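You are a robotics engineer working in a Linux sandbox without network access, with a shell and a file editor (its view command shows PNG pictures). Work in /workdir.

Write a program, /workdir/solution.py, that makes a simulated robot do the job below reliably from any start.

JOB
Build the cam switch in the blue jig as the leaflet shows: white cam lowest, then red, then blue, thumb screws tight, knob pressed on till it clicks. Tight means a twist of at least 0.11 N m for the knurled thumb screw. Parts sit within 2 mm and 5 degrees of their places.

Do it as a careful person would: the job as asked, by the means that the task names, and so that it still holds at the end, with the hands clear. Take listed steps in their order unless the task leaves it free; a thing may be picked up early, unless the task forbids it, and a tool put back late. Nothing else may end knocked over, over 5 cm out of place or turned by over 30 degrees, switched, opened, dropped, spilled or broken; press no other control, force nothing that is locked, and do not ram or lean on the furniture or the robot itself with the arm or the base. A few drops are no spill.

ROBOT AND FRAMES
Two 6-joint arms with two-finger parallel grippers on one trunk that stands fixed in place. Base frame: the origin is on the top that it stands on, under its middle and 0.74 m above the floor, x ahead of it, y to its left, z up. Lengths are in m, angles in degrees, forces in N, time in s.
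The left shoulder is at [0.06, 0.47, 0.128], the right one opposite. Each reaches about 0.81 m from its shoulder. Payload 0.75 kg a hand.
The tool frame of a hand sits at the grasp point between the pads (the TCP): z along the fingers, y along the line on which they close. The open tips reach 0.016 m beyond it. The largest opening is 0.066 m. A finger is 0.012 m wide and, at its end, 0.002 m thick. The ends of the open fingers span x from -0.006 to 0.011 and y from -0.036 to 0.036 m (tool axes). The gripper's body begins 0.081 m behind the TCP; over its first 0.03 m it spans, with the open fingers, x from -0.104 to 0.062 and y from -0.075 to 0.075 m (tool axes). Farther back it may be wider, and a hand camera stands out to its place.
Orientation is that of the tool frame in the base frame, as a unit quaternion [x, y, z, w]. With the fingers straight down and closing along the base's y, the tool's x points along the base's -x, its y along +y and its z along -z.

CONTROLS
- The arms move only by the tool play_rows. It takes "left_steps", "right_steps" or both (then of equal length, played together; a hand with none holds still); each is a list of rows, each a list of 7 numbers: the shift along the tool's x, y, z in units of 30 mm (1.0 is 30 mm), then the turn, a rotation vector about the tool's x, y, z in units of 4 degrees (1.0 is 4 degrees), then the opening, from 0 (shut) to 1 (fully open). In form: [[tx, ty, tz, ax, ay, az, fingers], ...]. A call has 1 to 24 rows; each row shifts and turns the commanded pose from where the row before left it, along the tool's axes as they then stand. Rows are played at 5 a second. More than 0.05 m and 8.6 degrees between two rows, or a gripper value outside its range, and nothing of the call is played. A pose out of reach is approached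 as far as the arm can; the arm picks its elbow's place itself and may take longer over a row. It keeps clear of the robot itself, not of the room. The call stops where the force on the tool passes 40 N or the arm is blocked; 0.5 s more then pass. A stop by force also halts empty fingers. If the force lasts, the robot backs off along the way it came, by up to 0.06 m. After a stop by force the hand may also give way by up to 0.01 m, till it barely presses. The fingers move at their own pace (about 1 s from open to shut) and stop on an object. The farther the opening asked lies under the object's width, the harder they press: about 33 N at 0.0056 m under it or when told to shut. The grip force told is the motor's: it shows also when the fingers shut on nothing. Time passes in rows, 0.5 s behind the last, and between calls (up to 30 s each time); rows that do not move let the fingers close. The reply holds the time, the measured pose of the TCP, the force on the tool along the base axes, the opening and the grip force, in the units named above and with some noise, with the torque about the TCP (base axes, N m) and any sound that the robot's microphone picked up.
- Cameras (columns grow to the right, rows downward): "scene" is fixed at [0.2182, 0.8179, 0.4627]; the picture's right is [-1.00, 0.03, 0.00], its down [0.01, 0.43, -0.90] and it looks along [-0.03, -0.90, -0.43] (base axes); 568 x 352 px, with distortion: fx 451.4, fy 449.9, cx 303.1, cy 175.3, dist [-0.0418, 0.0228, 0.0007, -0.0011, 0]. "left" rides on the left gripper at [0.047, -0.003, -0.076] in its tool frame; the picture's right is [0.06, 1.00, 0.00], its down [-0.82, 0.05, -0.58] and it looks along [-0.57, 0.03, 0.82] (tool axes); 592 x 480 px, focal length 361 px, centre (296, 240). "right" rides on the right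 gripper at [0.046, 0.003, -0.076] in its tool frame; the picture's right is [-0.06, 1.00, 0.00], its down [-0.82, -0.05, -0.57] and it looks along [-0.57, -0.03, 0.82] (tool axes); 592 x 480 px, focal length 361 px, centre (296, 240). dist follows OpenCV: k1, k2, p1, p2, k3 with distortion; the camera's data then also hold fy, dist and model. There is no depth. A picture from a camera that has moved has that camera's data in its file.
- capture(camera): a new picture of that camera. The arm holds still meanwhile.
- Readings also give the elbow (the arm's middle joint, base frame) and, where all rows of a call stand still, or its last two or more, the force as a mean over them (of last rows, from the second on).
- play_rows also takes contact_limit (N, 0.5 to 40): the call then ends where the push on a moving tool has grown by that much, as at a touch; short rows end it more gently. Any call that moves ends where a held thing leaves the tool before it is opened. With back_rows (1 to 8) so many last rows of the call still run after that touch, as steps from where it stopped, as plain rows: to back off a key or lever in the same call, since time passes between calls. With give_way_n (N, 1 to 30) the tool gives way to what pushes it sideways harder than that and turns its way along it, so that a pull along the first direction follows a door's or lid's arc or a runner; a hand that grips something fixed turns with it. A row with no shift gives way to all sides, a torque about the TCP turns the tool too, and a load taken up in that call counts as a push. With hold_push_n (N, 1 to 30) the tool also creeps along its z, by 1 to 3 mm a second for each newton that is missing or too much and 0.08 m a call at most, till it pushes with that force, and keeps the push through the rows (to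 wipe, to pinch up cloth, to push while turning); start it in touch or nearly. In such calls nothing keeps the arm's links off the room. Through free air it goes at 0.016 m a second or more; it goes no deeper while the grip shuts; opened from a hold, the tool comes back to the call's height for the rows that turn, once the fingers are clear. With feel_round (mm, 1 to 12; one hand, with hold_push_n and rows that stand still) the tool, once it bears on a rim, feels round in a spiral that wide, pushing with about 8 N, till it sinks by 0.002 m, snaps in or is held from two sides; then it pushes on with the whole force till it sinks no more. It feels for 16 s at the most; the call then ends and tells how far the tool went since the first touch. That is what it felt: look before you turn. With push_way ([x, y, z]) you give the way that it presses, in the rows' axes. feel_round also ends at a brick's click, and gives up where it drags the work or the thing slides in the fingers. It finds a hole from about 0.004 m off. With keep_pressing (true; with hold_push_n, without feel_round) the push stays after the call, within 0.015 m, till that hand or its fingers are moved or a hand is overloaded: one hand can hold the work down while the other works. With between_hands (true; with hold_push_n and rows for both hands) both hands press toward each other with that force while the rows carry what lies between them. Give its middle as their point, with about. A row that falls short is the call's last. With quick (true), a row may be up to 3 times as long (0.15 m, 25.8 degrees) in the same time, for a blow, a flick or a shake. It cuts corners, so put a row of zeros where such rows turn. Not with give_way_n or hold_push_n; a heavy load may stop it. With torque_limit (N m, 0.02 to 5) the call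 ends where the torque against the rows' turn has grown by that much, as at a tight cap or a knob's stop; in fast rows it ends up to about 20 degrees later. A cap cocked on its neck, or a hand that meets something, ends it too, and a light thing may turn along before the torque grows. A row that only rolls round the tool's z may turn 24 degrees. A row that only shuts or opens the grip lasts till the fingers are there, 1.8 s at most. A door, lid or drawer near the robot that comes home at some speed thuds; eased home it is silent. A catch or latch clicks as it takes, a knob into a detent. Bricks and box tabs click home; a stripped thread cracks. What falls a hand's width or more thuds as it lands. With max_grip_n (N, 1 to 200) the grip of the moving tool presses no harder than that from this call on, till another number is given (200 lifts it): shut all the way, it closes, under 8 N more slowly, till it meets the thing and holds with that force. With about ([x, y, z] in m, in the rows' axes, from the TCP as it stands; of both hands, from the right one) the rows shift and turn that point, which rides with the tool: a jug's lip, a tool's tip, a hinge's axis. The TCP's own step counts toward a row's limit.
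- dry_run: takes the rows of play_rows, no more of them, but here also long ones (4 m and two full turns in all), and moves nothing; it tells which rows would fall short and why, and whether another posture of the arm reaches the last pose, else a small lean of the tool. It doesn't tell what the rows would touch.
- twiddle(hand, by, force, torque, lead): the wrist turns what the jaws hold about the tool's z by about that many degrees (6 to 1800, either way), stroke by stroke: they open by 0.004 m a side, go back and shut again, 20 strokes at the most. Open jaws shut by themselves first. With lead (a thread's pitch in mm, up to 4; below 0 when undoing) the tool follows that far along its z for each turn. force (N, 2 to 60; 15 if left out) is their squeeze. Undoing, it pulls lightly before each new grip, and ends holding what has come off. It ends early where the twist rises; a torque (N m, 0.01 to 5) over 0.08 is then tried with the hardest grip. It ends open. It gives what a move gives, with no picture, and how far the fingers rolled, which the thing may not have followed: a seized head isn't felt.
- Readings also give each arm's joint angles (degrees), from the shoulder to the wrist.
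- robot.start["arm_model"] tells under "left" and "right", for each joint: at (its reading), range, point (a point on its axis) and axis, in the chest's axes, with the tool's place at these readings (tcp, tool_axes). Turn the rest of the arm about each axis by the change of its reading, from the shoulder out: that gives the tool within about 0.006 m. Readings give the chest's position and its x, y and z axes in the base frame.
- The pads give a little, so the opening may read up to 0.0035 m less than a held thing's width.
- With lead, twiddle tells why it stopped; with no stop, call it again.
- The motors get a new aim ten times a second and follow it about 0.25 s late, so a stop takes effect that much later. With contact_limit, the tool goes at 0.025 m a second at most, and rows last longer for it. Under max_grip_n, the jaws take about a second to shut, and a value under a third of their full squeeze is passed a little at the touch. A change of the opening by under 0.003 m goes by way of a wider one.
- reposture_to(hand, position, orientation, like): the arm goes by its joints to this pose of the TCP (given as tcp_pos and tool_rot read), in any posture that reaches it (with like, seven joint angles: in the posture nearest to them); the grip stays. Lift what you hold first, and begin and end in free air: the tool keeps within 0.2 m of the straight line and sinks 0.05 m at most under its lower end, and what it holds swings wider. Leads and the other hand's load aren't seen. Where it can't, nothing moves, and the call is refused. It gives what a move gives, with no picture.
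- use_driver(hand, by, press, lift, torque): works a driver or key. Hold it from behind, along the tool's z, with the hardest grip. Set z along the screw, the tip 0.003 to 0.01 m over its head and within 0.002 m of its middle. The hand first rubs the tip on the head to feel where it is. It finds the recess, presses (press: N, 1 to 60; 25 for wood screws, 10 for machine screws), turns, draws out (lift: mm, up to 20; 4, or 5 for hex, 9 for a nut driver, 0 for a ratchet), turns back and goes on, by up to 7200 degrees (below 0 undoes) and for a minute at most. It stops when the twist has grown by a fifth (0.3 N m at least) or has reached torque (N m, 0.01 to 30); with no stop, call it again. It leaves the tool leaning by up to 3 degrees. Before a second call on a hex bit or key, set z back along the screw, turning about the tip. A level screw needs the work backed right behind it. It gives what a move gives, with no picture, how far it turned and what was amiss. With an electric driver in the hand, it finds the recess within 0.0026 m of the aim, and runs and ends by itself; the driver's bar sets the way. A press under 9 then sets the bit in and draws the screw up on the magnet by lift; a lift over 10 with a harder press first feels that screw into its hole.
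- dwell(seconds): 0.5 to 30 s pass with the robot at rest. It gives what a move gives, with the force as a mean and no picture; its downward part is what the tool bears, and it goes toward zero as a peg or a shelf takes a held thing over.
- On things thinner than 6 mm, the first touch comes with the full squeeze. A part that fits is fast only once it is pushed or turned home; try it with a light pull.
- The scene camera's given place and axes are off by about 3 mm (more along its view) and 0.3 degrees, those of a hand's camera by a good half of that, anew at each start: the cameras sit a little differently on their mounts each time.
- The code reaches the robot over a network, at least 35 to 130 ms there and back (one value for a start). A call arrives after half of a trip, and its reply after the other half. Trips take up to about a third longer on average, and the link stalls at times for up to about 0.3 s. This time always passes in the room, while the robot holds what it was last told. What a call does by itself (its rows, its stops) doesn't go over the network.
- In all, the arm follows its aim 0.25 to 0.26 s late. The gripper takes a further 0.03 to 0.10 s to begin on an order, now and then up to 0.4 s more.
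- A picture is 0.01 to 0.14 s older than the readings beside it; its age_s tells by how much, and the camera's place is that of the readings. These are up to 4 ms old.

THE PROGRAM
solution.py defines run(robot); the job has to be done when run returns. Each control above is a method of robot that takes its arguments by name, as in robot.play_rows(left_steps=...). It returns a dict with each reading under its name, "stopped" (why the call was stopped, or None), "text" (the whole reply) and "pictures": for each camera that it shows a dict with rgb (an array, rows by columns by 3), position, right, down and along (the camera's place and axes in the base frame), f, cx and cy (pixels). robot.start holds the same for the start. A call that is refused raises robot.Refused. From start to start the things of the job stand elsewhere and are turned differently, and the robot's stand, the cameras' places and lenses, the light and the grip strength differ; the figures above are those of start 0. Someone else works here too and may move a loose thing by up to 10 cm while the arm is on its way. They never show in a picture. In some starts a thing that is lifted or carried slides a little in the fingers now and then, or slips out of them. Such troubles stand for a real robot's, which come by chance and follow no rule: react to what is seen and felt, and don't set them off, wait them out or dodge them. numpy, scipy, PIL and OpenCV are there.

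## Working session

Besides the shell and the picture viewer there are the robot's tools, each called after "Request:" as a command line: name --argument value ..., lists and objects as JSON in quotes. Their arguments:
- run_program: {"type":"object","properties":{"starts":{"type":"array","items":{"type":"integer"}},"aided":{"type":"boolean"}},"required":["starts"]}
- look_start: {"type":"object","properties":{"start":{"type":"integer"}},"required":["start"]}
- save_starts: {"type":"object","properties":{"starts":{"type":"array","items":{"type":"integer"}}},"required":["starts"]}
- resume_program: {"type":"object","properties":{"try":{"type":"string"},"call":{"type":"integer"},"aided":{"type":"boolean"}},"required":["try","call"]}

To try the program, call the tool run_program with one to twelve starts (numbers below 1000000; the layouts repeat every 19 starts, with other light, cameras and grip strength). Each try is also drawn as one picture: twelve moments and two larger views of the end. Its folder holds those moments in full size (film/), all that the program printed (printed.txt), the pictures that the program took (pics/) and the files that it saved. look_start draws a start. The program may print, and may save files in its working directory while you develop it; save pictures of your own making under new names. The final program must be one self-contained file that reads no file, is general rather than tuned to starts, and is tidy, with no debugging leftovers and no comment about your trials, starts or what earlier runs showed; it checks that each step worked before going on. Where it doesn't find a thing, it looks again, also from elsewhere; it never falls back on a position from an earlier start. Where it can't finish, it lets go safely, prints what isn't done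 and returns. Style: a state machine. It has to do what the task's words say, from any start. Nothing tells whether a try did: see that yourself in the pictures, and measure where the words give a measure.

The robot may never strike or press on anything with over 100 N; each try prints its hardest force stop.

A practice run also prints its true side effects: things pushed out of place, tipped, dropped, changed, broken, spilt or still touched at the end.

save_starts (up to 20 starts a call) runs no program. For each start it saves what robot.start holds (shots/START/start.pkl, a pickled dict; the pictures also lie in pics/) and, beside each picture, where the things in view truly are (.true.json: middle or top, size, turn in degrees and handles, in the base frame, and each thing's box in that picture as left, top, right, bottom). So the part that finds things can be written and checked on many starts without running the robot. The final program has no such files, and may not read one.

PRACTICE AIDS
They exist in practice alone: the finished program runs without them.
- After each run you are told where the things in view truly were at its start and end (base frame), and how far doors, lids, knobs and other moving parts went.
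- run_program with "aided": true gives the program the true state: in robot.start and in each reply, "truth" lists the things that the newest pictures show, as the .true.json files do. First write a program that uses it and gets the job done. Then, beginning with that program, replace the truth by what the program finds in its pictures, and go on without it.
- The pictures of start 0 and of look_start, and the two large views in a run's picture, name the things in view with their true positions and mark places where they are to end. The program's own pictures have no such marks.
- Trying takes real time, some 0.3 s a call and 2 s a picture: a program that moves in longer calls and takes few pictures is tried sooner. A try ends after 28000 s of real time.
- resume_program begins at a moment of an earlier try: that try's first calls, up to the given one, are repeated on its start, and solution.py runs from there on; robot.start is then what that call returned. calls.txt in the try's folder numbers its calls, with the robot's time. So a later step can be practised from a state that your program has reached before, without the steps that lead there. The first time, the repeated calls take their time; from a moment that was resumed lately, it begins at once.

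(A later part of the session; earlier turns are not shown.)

```bash
cd /workdir; cat src/bench.py src/room.py
```

```text
# ---------------------------------------------------------------- what is known of the workbench

Step = namedtuple('Step', 'name seat mouth')
STEPS = [Step('foot', (0, 0, 16), 6)]
for base, cam_name in ((34, 'white cam'), (52, 'red cam'), (70, 'blue cam')):
    STEPS += [Step('deck', (0, 0, base), 10.3), Step('bridge', (21, 0, base + 3.2), 14.8),
              Step('bridge', (-21, 0, base + 3.2), 14.8), Step(cam_name, (0, 0, base + 3), 15)]
STEPS += [Step('housing', (0, 0, 88), 10.3), Step('star wheel', (0, 0, 91), 11), Step('plate', (0, 0, 102), 28.3),
          Step('screw', (21, 21, 25), 86), Step('screw', (-21, -21, 25), 86),
          Step('dial ring', (0, 0, 111), 19.3), Step('knob', (0, 0, 120.2), 10)]
HALF_TURN = upright((0, 0, 0), np.pi)


class Thing:
    """A loose part: its pose, and how much the pictures speak for each name."""

    def __init__(self, name, place):
        self.name, self.pose, self.votes, self.misses = name, place, {}, 0

    def vote(self, name, place, weight):
        self.votes[name] = self.votes.get(name, 0) + weight
        self.name = max(self.votes, key=self.votes.get)
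        if name == self.name:
            self.pose, self.misses = place, 0


def key_evidence(view, name, place):
    """How much better the cut corner shows where this pose has it than at the other end."""
    members, sides = [(SHAPES[name], np.eye(4))], []
    for turned in (place, place @ HALF_TURN):
        points, tangents, _ = visible_edges(view, members, turned)
        apart = np.linalg.norm(points[:, None] * (-1, -1, 1) - SHAPES[name].points, axis=2).min(1, initial=9) > 1.2
        if apart.any():
            offsets, strengths = view.crossings(*edge_normals(view, turned, points[apart], tangents[apart]), 3)
            sides.append(((np.minimum(1, strengths / 5) * np.exp(-0.5 * (offsets / 1.2) ** 2)).max(1) - 0.5).sum())
        else:
            sides.append(0.0)
    note('keyed', name, np.array(sides) / 100)  #dev
    return sides[0] - sides[1]


def keyed(view, name, fit):
    """Turns a fit by half a turn if its cut corner shows at the other end."""
    if key_evidence(view, name, fit.place) >= 0:
        return fit
    return fit_edges(view, [(SHAPES[name], np.eye(4))], fit.place @ HALF_TURN, LOOSE, (), (3, 2))


class Bench:
    """The jig with what is built in it, and the loose parts round it."""

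    def __init__(self, models):
        self.calibration, self.ground = Calibration(models), Ground()
        self.things, self.built = [], []

    @property
    def jig(self):
        return self.calibration.jig

    def members(self):
        return [(SHAPES['jig'], np.eye(4))] + [(SHAPES[name], place) for name, place in self.built]

    def wanted(self, name):
        return sum(step.name == name for step in STEPS[len(self.built):])

    def named(self, name):
        """The likeliest things of a name, no more than are still loose."""
        found = [thing for thing in self.things if thing.name == name and thing.misses < 2]
        return sorted(found, key=lambda thing: -thing.votes[name])[:self.wanted(name) or 1]

    def lacks(self, name):
        return len(self.named(name)) < self.wanted(name)

    def expect(self, name, place):
        """Notes a thing that should be at a place."""
        self.things.append(Thing(name, place))
        self.things[-1].vote(name, place, 1)

    def obstacles(self, without=None, near=None):
        placed = [(thing.name, thing.pose) for thing in self.things if thing is not without]
        if self.jig is not None:
            placed += [('jig', self.jig)] + [(name, self.jig @ place) for name, place in self.built]
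        return [obstacle for name, place in placed if near is None or math.dist(place[:2, 3], near[:2, 3]) < 220
                for obstacle in obstacles_of(name, place)]

    def find_jig(self, views):
        """Finds the jig in any of these views, and lets those that agree with the best one teach the arms."""
        found = [(merit, view, keyed(view, 'jig', fit)) for view in views
                 for _, fit, merit in search(view, ['jig'], LOOSE, np.zeros_like(view.free))]
        for _, view, fit in sorted(found, key=lambda entry: -entry[0]):
            off = np.zeros(6) if self.jig is None else gap(self.jig, view.camera() @ fit.place)
            if np.linalg.norm(off[:3]) < 50 and np.linalg.norm(off[3:]) < 0.25:
                self.calibration.learn(view, fit, True)
        self.calibration.solve(4)

    def find_empty_jig(self, view):
        """Looks for the jig where it should be, allowing for an arm that is not yet known well."""
        guesses = [view.place(self.jig @ upright((0, 0, 0), turn)) for turn in np.radians([0, 3, -3, 6, -6])]
        fit = best_fit(view, 'jig', guesses, 35, LOOSE)
        note_fit(view, 'stack', self.members(), fit, (), gap(guesses[0], fit.place))  #dev
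        if fit.score < 0.72 or fit.count < 700:
            return False
        self.calibration.learn(view, fit, True)
        self.calibration.solve(4)
        return True

    def find_stack(self, view, blockers=()):
        """The fit of the jig and the parts in it; a good one also teaches the arm."""
        members, guess, spread = self.members(), view.place(self.jig), np.array([3, 3, 2, 0.012, 0.012, 0.02])
        fit = fit_edges(view, members, guess, spread, blockers, (5, 3, 2))
        for radius in (5, 20):
            start = slide(view, members, guess, int(radius * view.focal / np.linalg.norm(guess[:3, 3])), blockers)[1]
            other = fit_edges(view, members, guess, spread * (1 if radius == 5 else 3), blockers, (6, 3, 2), start)
            fit = other if other.score > fit.score + 0.004 * radius and other.count > 10 * radius else fit
            if fit.score > 0.55:
                break
        note_fit(view, 'stack', members, fit, blockers, gap(guess, fit.place))  #dev
        if fit.score > 0.5 and fit.count > 120:
            self.calibration.learn(view, fit, True)
            self.calibration.solve(1)
        return fit

    def find_top(self, view, stack, blockers):
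        """The jig's pose as the front plate has it: the layers under it have some play."""
        members = self.members()
        top = [(SHAPES[name], place) for name, place in self.built if name in ('star wheel', 'plate', 'dial ring')]
        blockers = list(blockers) + [(shape, stack.place @ place) for shape, place in members if shape is SHAPES['screw']]
        fit = best_of(fit_edges(view, top, stack.place, np.array([1.5, 1.5, 0.3, 0.002, 0.002, 0.04]), blockers, (6, 3, 2),
                                stack.place @ upright((0, 0, 0), turn)) for turn in (0, 0.04, -0.04))
        note_fit(view, 'top', top, fit, blockers, gap(stack.place, fit.place))  #dev
        return fit if fit.score > 0.5 and fit.count > 60 else stack

    def take_in(self, view, spread=LYING):
        """Brings the list of loose things up to date with a view; returns those it showed, with their fits."""
        blockers = [(shape, view.place(self.jig @ place)) for shape, place in self.members()]
        blockers += [(SHAPES['screw'], view.place(thing.pose)) for thing in self.things if thing.name == 'screw']
        taken = np.zeros_like(view.free)
        for shape, place in blockers:
            taken |= view.silhouette(shape, place, 3)
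        known = [(thing.name, thing.pose) for thing in self.things]
        found = search(view, [name for name in LARGE if name != 'jig'], spread, taken, blockers, known)
        for name, fit, _ in found:
            self.calibration.learn(view, fit)
        self.calibration.solve(1)
        blockers += [(SHAPES[name], fit.place) for name, fit, _ in found]
        found += search(view, [name for name in KINDS if name not in LARGE], LYING, taken, blockers, known)
        shown = {}
        for name, fit, merit in found:
            fit = keyed(view, name, fit) if name == 'foot' else fit
            note_fit(view, name, [(SHAPES[name], np.eye(4))], fit, blockers[:0], merit)  #dev
            place = view.camera() @ fit.place
            near = [thing for thing in self.things if thing.name != 'screw' and thing not in shown
                    and np.linalg.norm((thing.pose - place)[:2, 3]) < 16]
            if not near:
                self.things.append(Thing(name, place))
            thing = near[0] if near else self.things[-1]
            thing.vote(name, levelled(place), merit)
            if thing.name == name:
                shown[thing] = fit
        self.things = [thing for thing in self.things if thing in shown or not self.is_gone(view, thing)]
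        self.ground.add(view, taken)
        return shown

    @staticmethod
    def is_gone(view, thing):
        """Whether a view shows bare table where a thing was."""
        place = view.place(thing.pose)
        body = view.silhouette(SHAPES[thing.name], place, 3)
        if thing.name == 'screw' or body.sum() < 150 or not view.shows(view.project(carry(place, SHAPES[thing.name].points))).all():
            return False
        return view.colours['table'][body].mean() > 0.93

    def add_screws(self):
        """Both screws stand in the holder, which is bolted down."""
        for holder, side in product(self.named('holder'), SIDES):
            self.expect('screw', holder.pose @ pose((24 * side, 0, 3)))

# ---------------------------------------------------------------- room for the hand

Grip = namedtuple('Grip', 'heading width tips leeway skew cost')
Hold = namedtuple('Hold', 'cost width span taking keeping makeshift')
TANG = [Grip(0, 7, 16.5, 4, 13, 0), Grip(90, 12, 16.5, 3, 0, 6)]
GRIPS = {
    'foot': [Grip(0, 58, 9, 10, 0, 0), Grip(90, 58, 9.5, 10, 0, 4)],
    'deck': [Grip(0, 58, 6, 10, 0, 0), Grip(90, 58, 6, 10, 0, 4)],
    'housing': [Grip(0, 58, 4, 10, 0, 0), Grip(90, 58, 4, 10, 0, 4)],
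    'plate': [Grip(0, 58, 2.5, 10, 0, 0), Grip(90, 58, 2.5, 10, 0, 4)],
    'bridge': [Grip(0, 24, 6, 3.5, 0, 0), Grip(90, 10, 6, 9, 28, 4)],
    'white cam': TANG, 'red cam': TANG, 'blue cam': TANG,
    'star wheel': [Grip(0, 7, 31, 4, 13, 0), Grip(90, 12, 31, 3, 0, 6)],
    'dial ring': [Grip(heading, 41, 2.5, 0, 0, 0) for heading in range(0, 180, 15)],
    'knob': [Grip(90, 12.4, 14.5, 9, 25, 0), Grip(0, 40, 14.5, 0, 0, 8)],
    'screw': [Grip(heading, 15.6, 90, 0, 0, 0) for heading in range(0, 180, 30)],
}
ROUND = ('white cam', 'red cam', 'blue cam', 'star wheel', 'dial ring', 'screw')
PAD_MIDDLE = 3.0


@lru_cache(maxsize=64)
def hand_points(opening):
    """Points on the outside of the fingers, the gripper's body and its cameras, in the tool's frame."""
    points, levels = [], (-60, -35, TIP)
    for z in np.linspace(TIP, -76, 20):
        x0, x1, y0, y1 = (np.interp(z, levels, ends) for ends in ((-30, -20, -3), (28, 20, 9), (4, 4, 0), (24, 22, 2)))
        points += [(x, s * (opening / 2 + y), z) for x in np.linspace(x0, x1, 4) for y in (y0, y1) for s in SIDES]
    for x0, x1, half, z in ((-25, 24, 76, -81), (30, 62, 10, -75), (-109, -60, 22, -93), (-109, -60, 22, -137)):
        points += [(x, y, z) for x in np.linspace(x0, x1, 6) for y in np.linspace(-half, half, half // 5 + 1)]
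    return np.array(points)


def holding_at(point, heading, tilt, lean=0):
    """The tool's pose with the ends of its pads at a point."""
    tool = nudged(hanging(point, np.radians(heading)), [0, 0, 0, np.radians(lean), 0, 0])
    return nudged(tool, [0, 0, 0, 0, np.radians(tilt), 0]) @ pose((-PAD_MIDDLE, 0, 4 - TIP))


def pad_point(grip, heading, offset, tilt):
    """Where the pads' ends are when the fingertips reach down as far as the grip asks."""
    height = grip.tips + 4 * np.cos(np.radians(tilt)) + max(0.0, 6 * abs(np.sin(np.radians(tilt))) - 1.2)
    return carry(upright((0, 0, 0), np.radians(heading)), (-offset, 0, height))


def span_of(name, tool):
    """How wide a part is between the fingers."""
    x, y, z = carry(inverse(tool), SHAPES[name].points).T
    return 2 * np.abs(y[(z < TIP + 1) & (np.abs(x - PAD_MIDDLE) < 7 + 0.3 * (TIP - z))]).max(initial=0)


@lru_cache(maxsize=None)
def holds_for(name):
    """Ways to hold a part. A skew one squares it as the fingers shut; a makeshift one only serves to move it."""
    holds = []
    for grip, flip in product(GRIPS[name], (0, 180)):
        heading, offsets = grip.heading + flip, sorted({0, grip.leeway, -grip.leeway})
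        ways = [(offset, 0, 8 * bool(offset)) for offset in offsets]
        ways += [(0, side * grip.skew * share, 8 + 10 * share) for side in SIDES for share in (0.5, 1) if grip.skew * share > 10]
        for (offset, skew, cost), tilt in product(ways, (0, 8, -8, 15, -15, 30, -30, -45)[:7 if name in LARGE else 8]):
            point = pad_point(grip, heading, offset, tilt)
            holds.append(Hold(grip.cost + cost + abs(tilt) / 2, grip.width, grip.width + abs(skew) / 5,
                              holding_at(point, heading + skew, tilt), holding_at(point, heading, tilt), False))
        if grip.width < 30 and name != 'screw':
            for offset, skew, tilt, lean in product(offsets, range(-30, 31, 15), range(-42, 31, 7), (0, 8, -8, 15, -15)):
                tool = holding_at(pad_point(grip, heading, offset, tilt), heading + skew, tilt, lean)
                cost = 40 + 2 * bool(offset) + abs(skew) / 8 + abs(tilt) / 10 + abs(lean) / 4
                holds.append(Hold(cost, grip.width, span_of(name, tool), tool, tool, True))
    return holds


class Obstacle:
    """An upright box, with rounded corners, from the table up."""

    def __init__(self, place, half, top, corner=0.0):
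        self.back, self.half, self.top, self.corner = inverse(levelled(place)), np.array(half), top, corner

    def beside(self, points):
        out = np.abs(carry(self.back, points)[..., :2]) - self.half + self.corner
        return np.linalg.norm(np.maximum(out, 0), axis=-1) + np.minimum(out.max(-1), 0) - self.corner

    def distance(self, points):
        side, over = self.beside(points), points[..., 2] - self.top
        return (np.hypot(np.maximum(side, 0), np.maximum(over, 0)) + np.minimum(np.maximum(side, over), 0)).min(-1)

    def rise(self, points, margin):
        """How far the points must be raised to pass over it."""
        return float(np.max(self.top + margin - points[self.beside(points) < margin, 2], initial=-1e3))


class Pole:
    """The mast's pole, which leans back."""
    FOOT, AXIS, RADIUS = np.array([32.5, 0, 0]), unit(np.array([-0.35, 0, 1])), 19

    def distance(self, points):
        return np.linalg.norm(np.cross(points - self.FOOT, self.AXIS), axis=-1).min(-1) - self.RADIUS


def obstacles_of(name, place):
    shape = SHAPES[name]
    if name == 'holder':
        return [Obstacle(place, shape.high[:2], 2.5, 3), Obstacle(place, (40.1, 17.9), 45, 4)]
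    if name == 'screw':
        return [Obstacle(place @ pose((0, 0, 94)), (8, 8), place[2, 3] + 102, 8)]
    if name in ROUND:
        radius = shape.high[:2].max()
        return [Obstacle(place, (radius, radius), place[2, 3] + shape.high[2], radius)]
    return [Obstacle(place, shape.high[:2], place[2, 3] + shape.high[2], 5 if name == 'jig' else 2)]


class Ground:
    """Where the pictures showed bare table; whatever covers the rest, such as the leaflet, is given room."""
    CELL, CORNER = 5.0, np.array([-350.0, -700.0])

    def __init__(self):
        self.grid = np.stack(np.meshgrid(np.arange(200), np.arange(280)), -1) * self.CELL + self.CORNER
        self.green, self.covered = np.zeros((2, 280, 200), bool)
        self.depth = np.zeros((280, 200), np.float32)

    def add(self, view, taken):
        seen = carry(inverse(view.camera()), np.dstack([self.grid, np.zeros((280, 200))]))
        pixels = view.project(seen)
        shown = view.shows(pixels) & (seen[..., 2] > 20)
        table, known = (view.sample(mask.astype(np.uint8), pixels) > 0 for mask in (view.colours['table'], taken))
        self.green |= shown & table
        self.covered |= shown & ~table & ~known
        strange = cv2.morphologyEx((self.covered & ~self.green).astype(np.uint8), cv2.MORPH_OPEN, np.ones((15, 15)))
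        self.depth = cv2.distanceTransform(cv2.dilate(strange, np.ones((5, 5))), cv2.DIST_L2, 3) * self.CELL

    def is_bare(self, point):
        column, row = np.round((point[:2] - self.CORNER) / self.CELL).astype(int)
        return self.green[row - 8:row + 9, column - 8:column + 9].mean() > 0.95

    def intrusion(self, points):
        """How far points reach over covered table, allowing for a stand that leans back."""
        cells = np.clip(np.round((points[..., :2] - self.CORNER) / self.CELL).astype(int), 0, (199, 279))
        return (self.depth[cells[..., 1], cells[..., 0]] - 0.25 * points[..., 2]).max(-1, initial=0)


BODY = [Pole()] + [Obstacle(pose((x, y, 0)), (radius, radius), top, radius) for x, y, radius, top in (
    (0, 0, 52, 52), (0, 0, 31, 98), (60, 470, 70, 200), (60, -470, 70, 200))]
TABLE = Obstacle(np.eye(4), (2000, 2000), 0)
OPEN_HAND = hand_points(FULL_OPENING)


def clearance(points, obstacles):
    return np.min([obstacle.distance(points) for obstacle in obstacles], 0, initial=999)


def detour(poses, ground, margin):
    """The poses shifted sideways, so that on the way the hand keeps off the robot's body and the covered table."""
    way = (poses[-1] - poses[0])[:3, 3] * (1, 1, 0)
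    offsets = np.arange(-9, 10)
    shifts = np.outer(12 * offsets, np.cross(Z, unit(way)) if np.linalg.norm(way) > 30 else X)
    hands = np.array([carry(place, OPEN_HAND[::3]) for place in poses[1:]])[:, None] + shifts[:, None]
    costs = np.maximum(0, margin - clearance(hands, BODY)) + 2 * ground.intrusion(hands) + 0.1 * np.abs(offsets)
    total, sources = np.where(offsets == 0, 0, np.inf), []
    for row in costs:
        options = total + 3 * (offsets[:, None] - offsets) ** 2
        sources.append(options.argmin(1))
        total = options.min(1) + row
    chosen = [len(offsets) // 2]
    for source in sources[::-1]:
        chosen.insert(0, source[chosen[0]])
    return [pose(shifts[k]) @ place for k, place in zip(chosen, poses)]


def routes(arm, goal, points, obstacles, ground):
    """Ever wider ways, as joint angles, that take the hand round the mast and over the obstacles to a pose."""
    start, first, last = arm.tool(), arm.joints(), arm.model.joints(goal)
    if last is None:
        return
    way = (goal - start)[:3, 3]
    shares = np.linspace(0, 1, int(max(np.linalg.norm(way) / 23, abs(last[5] - first[5]) / 0.13)) + 3)
    turns = [arm.model.tool(first + (last - first) * share)[:3, :3] for share in shares]
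    spokes = [complex(*(end[:2, 3] - arm.model.shoulder[:2])) for end in (start, goal)]
    swing = (abs(spokes[0]) + (abs(spokes[1]) - abs(spokes[0])) * shares) * np.exp(
        1j * (np.angle(spokes[0]) + np.angle(spokes[1] / spokes[0]) * shares))
    track = np.c_[swing.real, swing.imag, start[2, 3] + way[2] * shares] + arm.model.shoulder * (1, 1, 0)
    for margin in (22, 45, 80):
        poses = detour([pose(point, turn) for point, turn in zip(track, turns)], ground, margin)
        heights = np.array([place[2, 3] + max(obstacle.rise(carry(place, points), 16) for obstacle in obstacles + [TABLE])
                            for place in poses])
        heights = np.maximum(heights, min(start[2, 3], goal[2, 3]))
        heights[[0, -1]] = np.maximum(heights[[0, -1]], (start[2, 3], goal[2, 3]))
        apart = np.linalg.norm([[(a - b)[:2, 3] for a in poses] for b in poses], axis=2)
        heights = (heights - 0.8 * np.maximum(apart - 30, 0)).max(1)
        for place, height in zip(poses, heights):
            place[2, 3] = height
        corner = poses[:1] * 2 * int(heights[0] > start[2, 3] + 8)
        path = [arm.model.joints(place) for place in corner + poses[1:] + poses[-1:] * int(heights[-1] > goal[2, 3] + 8)]
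        yield [joints for joints in path if joints is not None] + [last]
```

```bash
cd /workdir; sed -n 295,385p src/job.py; cat src/arm.py
```

```text
        for view in self.views:
            self.bench.ground.add(view, view.silhouette(SHAPES['jig'], view.place(self.bench.jig), 12))
        return self.calibrate

    def calibrate(self):
        """Each hand looks at the jig from close by; then the earlier pictures are read again."""
        rough = len(self.bench.calibration.sightings)
        for arm in self.arms:
            self.park(arm)
        for arm in self.arms:
            good = 0
            for back, height, turn in ((45, 150, 0), (60, 130, 35), (60, 130, -35), (80, 180, 0), (45, 150, 70), (45, 150, -70)):
                if good < 2 and self.visit(arm, self.bench.jig[:3, 3], back, height, turn * arm.side):
                    self.views.append(arm.look())
                    good += self.bench.find_empty_jig(self.views[-1])
            self.park(arm)
            if not good:
                return self.give_up
        del self.bench.calibration.sightings[:rough]
        self.bench.calibration.solve(4)
        self.bench.find_jig(self.views[:2 * len(SURVEY)])
        self.bench.ground = Ground()
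        while self.views:
            self.bench.take_in(self.views.pop(0))
        self.bench.add_screws()
        return self.choose

    def seek(self):
        """Looks for the part that is due: round where it was last, then all over the table."""
        self.sought, name = True, self.step.name
        spots = sorted(SPOTS, key=lambda spot: np.linalg.norm(spot - self.last_seen))
        for spot, turn in [(self.last_seen * (1, 1, 0), turn) for turn in (0, 55, -55)] + [(spot, 0) for spot in spots]:
            view = self.view_of(spot, turn)
            if view is not None:
                self.bench.take_in(view)
                if not self.bench.lacks(name):
                    break
        return self.choose

    def choose(self):
        if len(self.bench.built) >= LIMIT: return dev_end(self)  #dev
        if len(self.bench.built) == len(STEPS):
            return self.finish
        if self.bench.lacks(self.step.name) and not self.sought:
            return self.seek
        self.attempts += 1
        if self.attempts > 12:
            return self.give_up
        things = self.bench.named(self.step.name)
        plan = self.first_feasible(self.plans(things))
        if plan is None:
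            self.last_seen = things[0].pose[:3, 3] if things else self.last_seen
            return self.give_up if self.sought else self.seek
        self.plan, self.last_seen, self.sought, self.hitches = plan, plan.thing.pose[:3, 3], False, 0
        note_plan(self)  #dev
        return self.approach

    # -- states: taking

    def approach(self):
        """Looks at the part from above, and goes on if it lies as planned."""
        arm, thing = self.plan.arm, self.plan.thing
        before, pick = thing.pose, thing.pose @ self.plan.hold.taking
        room = self.room_at(pick, thing, self.plan.opening)
        self.make_way(arm)
        for back, arm.grip in ((18, FULL_OPENING), (0, FULL_OPENING), (0, self.plan.opening))[thing.name not in LARGE:]:
            hover = hovering(pick) @ pose((back, 0, 0))
            if self.room_at(hover, thing, arm.grip) > (8 if arm.grip == FULL_OPENING else -2) and self.travel(arm, hover):
                break
        else:
            self.failed.append(pick)
            return self.choose
        view = arm.look()
        shown = self.bench.take_in(view)
        fit = self.find_screw(view, thing) if thing.name == 'screw' else shown.get(thing)
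        if fit is None or fit.score < 0.4 or thing.name != self.step.name:
            thing.misses += 1
            self.failed.append(pick)
            return self.choose
        place = view.camera() @ fit.place
        self.target = place if thing.name == 'screw' else levelled(place, place[2, 3])
        if abs(wrap(yaw_of(place) - yaw_of(before))) > np.pi / 2 and thing.name != 'foot':
            self.target = self.target @ HALF_TURN
        off = gap(before, self.target)
        hemmed = self.room_at(self.target @ self.plan.hold.taking, thing, self.plan.opening) < min(room - 2, 3)
        moved = np.linalg.norm(off[:2]) > 12 or abs(off[5]) > 0.15 or hemmed
        return self.choose if moved and thing.name != 'screw' else self.grasp

    def grasp(self):
        arm, hold, shape = self.plan.arm, self.plan.hold, SHAPES[self.step.name]
        clear = min(shape.high[2] + TIP - hold.taking[2, 3], 14) + 4

# ---------------------------------------------------------------- moving an arm

FULL_OPENING, TIP = 66.0, 17.0


class Link:
    """The robot, with its latest readings."""

    def __init__(self, robot):
        self.robot, self.reading, self.sounds = robot, robot.start, ''

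    def call(self, name, **arguments):
        reply = getattr(self.robot, name)(**arguments)
        if 'left_tcp_pos' in reply:
            self.reading = reply
        self.sounds += str(reply.get('heard') or '')
        return reply


class Arm:
    """One arm, steered by its joints so that their friction can be allowed for."""
    SAG = np.radians([0, 0.55, 0.25, 0, 0, 0])
    STICK = np.radians([0.2, 0.6, 0.35, 0.2, 0.25, 0.25])

    def __init__(self, link, hand):
        self.link, self.hand, self.side = link, hand, 1 if hand == 'left' else -1
        self.model = ArmModel(self.side)
        self.lags = np.array([self.SAG - self.STICK, self.SAG + self.STICK])
        self.aim, self.sure_of_aim, self.grip = self.told_tool(), False, FULL_OPENING
        self.mount = self.measure_mount(Picture(link.reading['pictures'][hand]))

    def reading(self, name):
        return self.link.reading[f'{self.hand}_{name}']

    def told_tool(self):
        return pose(1000 * np.array(self.reading('tcp_pos')), Rotation.from_quat(self.reading('tool_rot')).as_matrix())

    def opening(self):
        return 1000 * self.reading('gripper_width')

    def joints(self):
        """The joint readings, sharpened by the finer reading of the tool's pose."""
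        signs = np.array([-self.side, 1, 1, -self.side, 1, -self.side])
        joints = np.radians(self.reading('joint angles'))[[0, 1, 3, 4, 5, 6]] * signs
        told = self.told_tool()
        tool, points, axes = links(self.model.shoulder, joints)
        rows = np.vstack([np.cross(axes, tool[:3, 3] - points).T / 0.06, axes.T / 8e-4, np.eye(6) / 7e-4])
        misses = np.r_[(told - tool)[:3, 3] / 0.06, vector_of(told[:3, :3] @ tool[:3, :3].T) / 8e-4, np.zeros(6)]
        return joints + np.linalg.lstsq(rows, misses, rcond=None)[0]

    def tool(self):
        return self.model.tool(self.joints())

    def measure_mount(self, picture):
        """The camera's pose in the tool's frame, from where the fingers show in its picture."""
        fingers, guess = [(Fingers(self.opening()), np.eye(4))], inverse(picture.told) @ self.told_tool()
        start = slide(picture, fingers, guess, 20)[1]
        fit = fit_edges(picture, fingers, guess, np.array([1.2, 1.2, 2.2, 0.002, 0.002, 0.002]), (), (12, 8, 4, 2), start)
        note('mount', self.hand, fit.score, gap(guess, fit.place))  #dev
        return inverse(fit.place if fit.score > 0.6 else guess)

    def look(self):
        data = self.link.call('capture', camera=self.hand)['pictures'][self.hand]
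        view = View(data, self.model, self.joints(), self.mount, self.opening())
        note_view(self, view)  #dev
        return view

    def regain_aim(self):
        """Makes the commanded pose known again, after a call that moved it by itself."""
        self.aim = self.told_tool()
        try:
            self.link.call('reposture_to', hand=self.hand, position=self.reading('tcp_pos'), orientation=self.reading('tool_rot'))
            self.sure_of_aim = True
        except self.link.robot.Refused:
            self.sure_of_aim = False

    def rows(self, aims):
        rows, last = [], self.aim
        for aim in aims:
            step = gap(last, aim)
            rows.append(np.r_[step[:3] / 30, np.degrees(step[3:]) / 4, self.grip / FULL_OPENING].round(7).tolist())
            last = aim
        return rows

    def aims(self, commands, pace):
        """Commanded poses through these joint angles, at most pace mm apart."""
        aims, last = [], self.aim
        for command in commands:
            aim = links(self.model.shoulder, command)[0]
            step = gap(last, aim)
            count = int(max(np.linalg.norm(step[:3]) / pace, np.degrees(np.linalg.norm(step[3:])) / 8.3)) + 1
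            aims += [nudged(last, step * k / count) for k in range(1, count)] + [aim]
            last = aim
        return aims

    def play(self, aims, **options):
        """Plays commanded poses; tells whether they were all reached."""
        for first in range(0, len(aims), 24):
            part = aims[first:first + 24]
            reply = self.link.call('play_rows', **{f'{self.hand}_steps': self.rows(part)}, **options)
            self.aim = part[-1]
            if reply['stopped'] or any('reach' in key for key in reply):
                note('stopped', reply['stopped'], [reply[key] for key in reply if 'reach' in key])  #dev
                self.aim, self.sure_of_aim = self.told_tool(), False
                return False
        return True

    def command_for(self, joints, way):
        """The command that leaves each joint at its angle, when it comes from that way or stands still."""
        return joints - np.where(way > 0, self.lags[0], np.where(way < 0, self.lags[1], self.lags.mean(0)))

    def follow(self, path, pace=40, rest=0):
        """Runs through joint angles in free air, and notes how far the joints trailed."""
        commands, ways, last = [], np.zeros(6), self.joints()
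        for joints in path:
            moved = np.abs(joints - last) > self.STICK / 3
            ways, last = np.where(moved, np.sign(joints - last), ways), np.where(moved, joints, last)
            commands.append(self.command_for(joints, ways))
        before = self.joints()
        aims = self.aims(commands, pace)
        if not self.play(aims + aims[-1:] * rest):
            return False
        joints = self.joints()
        note('lag', self.hand, before, path[-1], commands[-1], joints, ways)  #dev
        for k in np.flatnonzero((ways != 0) & (np.abs(joints - before) > 2 * self.STICK) & self.sure_of_aim):
            lag = self.lags[int(ways[k] < 0)]
            lag[k] += 0.2 * np.clip(joints[k] - commands[-1][k] - lag[k], -self.STICK[k], self.STICK[k])
        band = np.maximum(self.lags[1] - self.lags[0], self.STICK)
        self.lags = self.lags.mean(0) + np.outer((-0.5, 0.5), band)
        return True

    def line(self, goal, spacing=15):
        """Joint angles along the straight line to a pose, or None where it leaves the arm's reach."""
        start = self.tool()
        step = gap(start, goal)
        count = int(np.linalg.norm(step[:3]) / spacing) + 1
        path = [self.model.joints(nudged(start, step * k / count)) for k in range(1, count + 1)]
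        return None if any(joints is None for joints in path) else path

    def move(self, goal, pace=20, rest=0):
        path = self.line(goal, pace - 3)
        return path is not None and self.follow(path, pace, rest)

    def allows(self, path):
        """Asks the robot whether it would follow these joint angles without meeting itself."""
        some = path[:-2:len(path) // 22 + 1] + path[-2:]
        rows = self.rows([links(self.model.shoulder, joints - self.lags.mean(0))[0] for joints in some])
        try:
            return 'fall short' not in self.link.call('dry_run', **{f'{self.hand}_steps': rows})['text']
        except self.link.robot.Refused:
            return False

    def set_grip(self, opening, **options):
        self.grip = min(opening, FULL_OPENING)
        return self.play([self.aim], **options)

    def roll(self, angle, pace, **options):
        """Turns the last joint alone to an angle, by at most pace degrees a row."""
        turn = angle - joints_for(self.model.shoulder, self.aim)[5]
        count = int(np.degrees(abs(turn)) / pace) + 1
        return self.play([nudged(self.aim, [0, 0, 0, 0, 0, turn * k / count]) for k in range(1, count + 1)], **options)

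    def free_roll(self):
        """The angles between which the last joint may turn where the hand stands."""
        joints, ends = self.joints(), []
        for way in (-1, 1):
            turn = 0.0
            while abs(turn) < 2.1 and abs(joints[5] + turn + 0.25 * way) < 2.85 and self.allows(
                    [joints + np.eye(6)[5] * (turn + 0.35 * way)]):
                turn += 0.25 * way
            ends.append(joints[5] + turn)
        return ends

    def lowered(self, joints, height, held=np.eye(4)):
        """The joint angles with the shoulder alone turned till the held thing is at this height."""
        joints = joints.copy()
        for _ in range(3):
            tool, points, axes = self.model.links(joints)
            point = (tool @ held)[:3, 3]
            joints[1] += (height - point[2]) / np.cross(axes[1], point - points[1])[2]
        return joints

    def slant(self, tool):
        """How far the tool moves across its fingers for each mm that the shoulder lowers it."""
        joints = self.model.joints(tool)
        if joints is None:
            return 0.0
        _, points, axes = self.model.links(joints)
        way = np.cross(axes[1], tool[:3, 3] - points[1])
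        return abs(way @ tool[:3, 1] / way[2])

    def poise(self, goal, held, height):
        """Takes the held thing to this height over its goal, on the arc that the shoulder sweeps."""
        joints = self.model.joints(goal @ inverse(held))
        return joints is not None and self.move(self.model.tool(self.lowered(joints, goal[2, 3] + height, held)), 10, 1)

    def miss(self, goal, held):
        """How the held thing would lie off its goal if the shoulder lowered it there, and how joints change that."""
        tool, points, axes = self.model.links(self.lowered(self.joints(), goal[2, 3], held))
        thing = tool @ held
        miss = np.r_[(goal - thing)[:3, 3], vector_of(goal[:3, :3] @ thing[:3, :3].T)]
        return miss, np.vstack([np.cross(axes, thing[:3, 3] - points).T, axes.T])

    def settle(self, goal, held=np.eye(4), over=0.0, within=0.5, turn=0.5, lean=0.8, tries=8):
        """Brings the held thing, at least so far over its goal, onto the arc that the shoulder lowers it on."""
        pushed = np.zeros(6)
        for attempt in range(tries + 1):
            miss, jacobian = self.miss(goal, held)
            level = (self.tool() @ held)[2, 3]
            note('settle', self.hand, attempt, miss, level - goal[2, 3])  #dev
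            off, leaning = np.linalg.norm(miss[:2]), np.degrees(np.linalg.norm(miss[3:5]))
            if level < goal[2, 3] + over:
                level = goal[2, 3] + over + 3
            elif off < within and np.degrees(abs(miss[5])) < turn and leaning < 1.3 * lean:
                return True
            if attempt == tries:
                return False
            change = np.zeros(6)
            change[[1, 3, 4, 5]] = np.linalg.solve(jacobian[np.ix_([0, 1, 2, 5], [1, 3, 4, 5])], miss[[0, 1, 2, 5]])
            if np.degrees(np.linalg.norm((miss - jacobian @ change)[3:5])) > lean:
                change = np.linalg.solve(jacobian, miss)
            needed = np.abs(change) * np.linalg.norm(jacobian[:3], axis=0) > 0.55 * within
            needed[1], needed[5] = False, np.degrees(abs(change[5])) > 0.7 * turn
            joints, ways = self.joints(), np.sign(change) * needed
            target = self.lowered(joints + change * needed, level, held)
            target[1], ways[1] = (target[1], np.sign(target[1] - joints[1])) if abs(target[1] - joints[1]) > 0.004 else (joints[1], 0)
            extra = (np.maximum(pushed * ways, 0) + 0.0008) * ways
            command = self.command_for(target, ways) + extra
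            if not self.play(self.aims([command], 10)):
                return False
            note('step', self.hand, joints, target, command, self.joints(), ways)  #dev
            left = target - self.joints()
            stuck = left * ways > 0.5 * np.abs(target - joints)
            pushed = np.clip(extra + 0.25 * left, -0.012, 0.012) * stuck

    def sink(self, start, height, held=np.eye(4), arc=6, pace=4):
        """Lowers the held thing from these angles to a height: by the shoulder for arc mm, then straight down."""
        level = (self.model.tool(start) @ held)[2, 3]
        bent = self.lowered(start, max(height, level - arc), held)
        tool = self.model.tool(bent)
        joints = self.model.joints(pose((0, 0, height - (tool @ held)[2, 3])) @ tool)
        ways = np.sign(joints - bent) * (np.abs(joints - bent) > self.STICK / 2)
        ways[1] = 1
        commands = [self.command_for(joints, ways)]
        if (self.tool() @ held)[2, 3] > level - arc + 2 > height + 2:
            commands.insert(0, self.command_for(bent, np.eye(6)[1]))
        done = self.play(self.aims(commands, pace))
        note('sink', self.hand, height, (self.tool() @ held)[:3, 3], self.reading('wrist_force'))  #dev
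        return done
```

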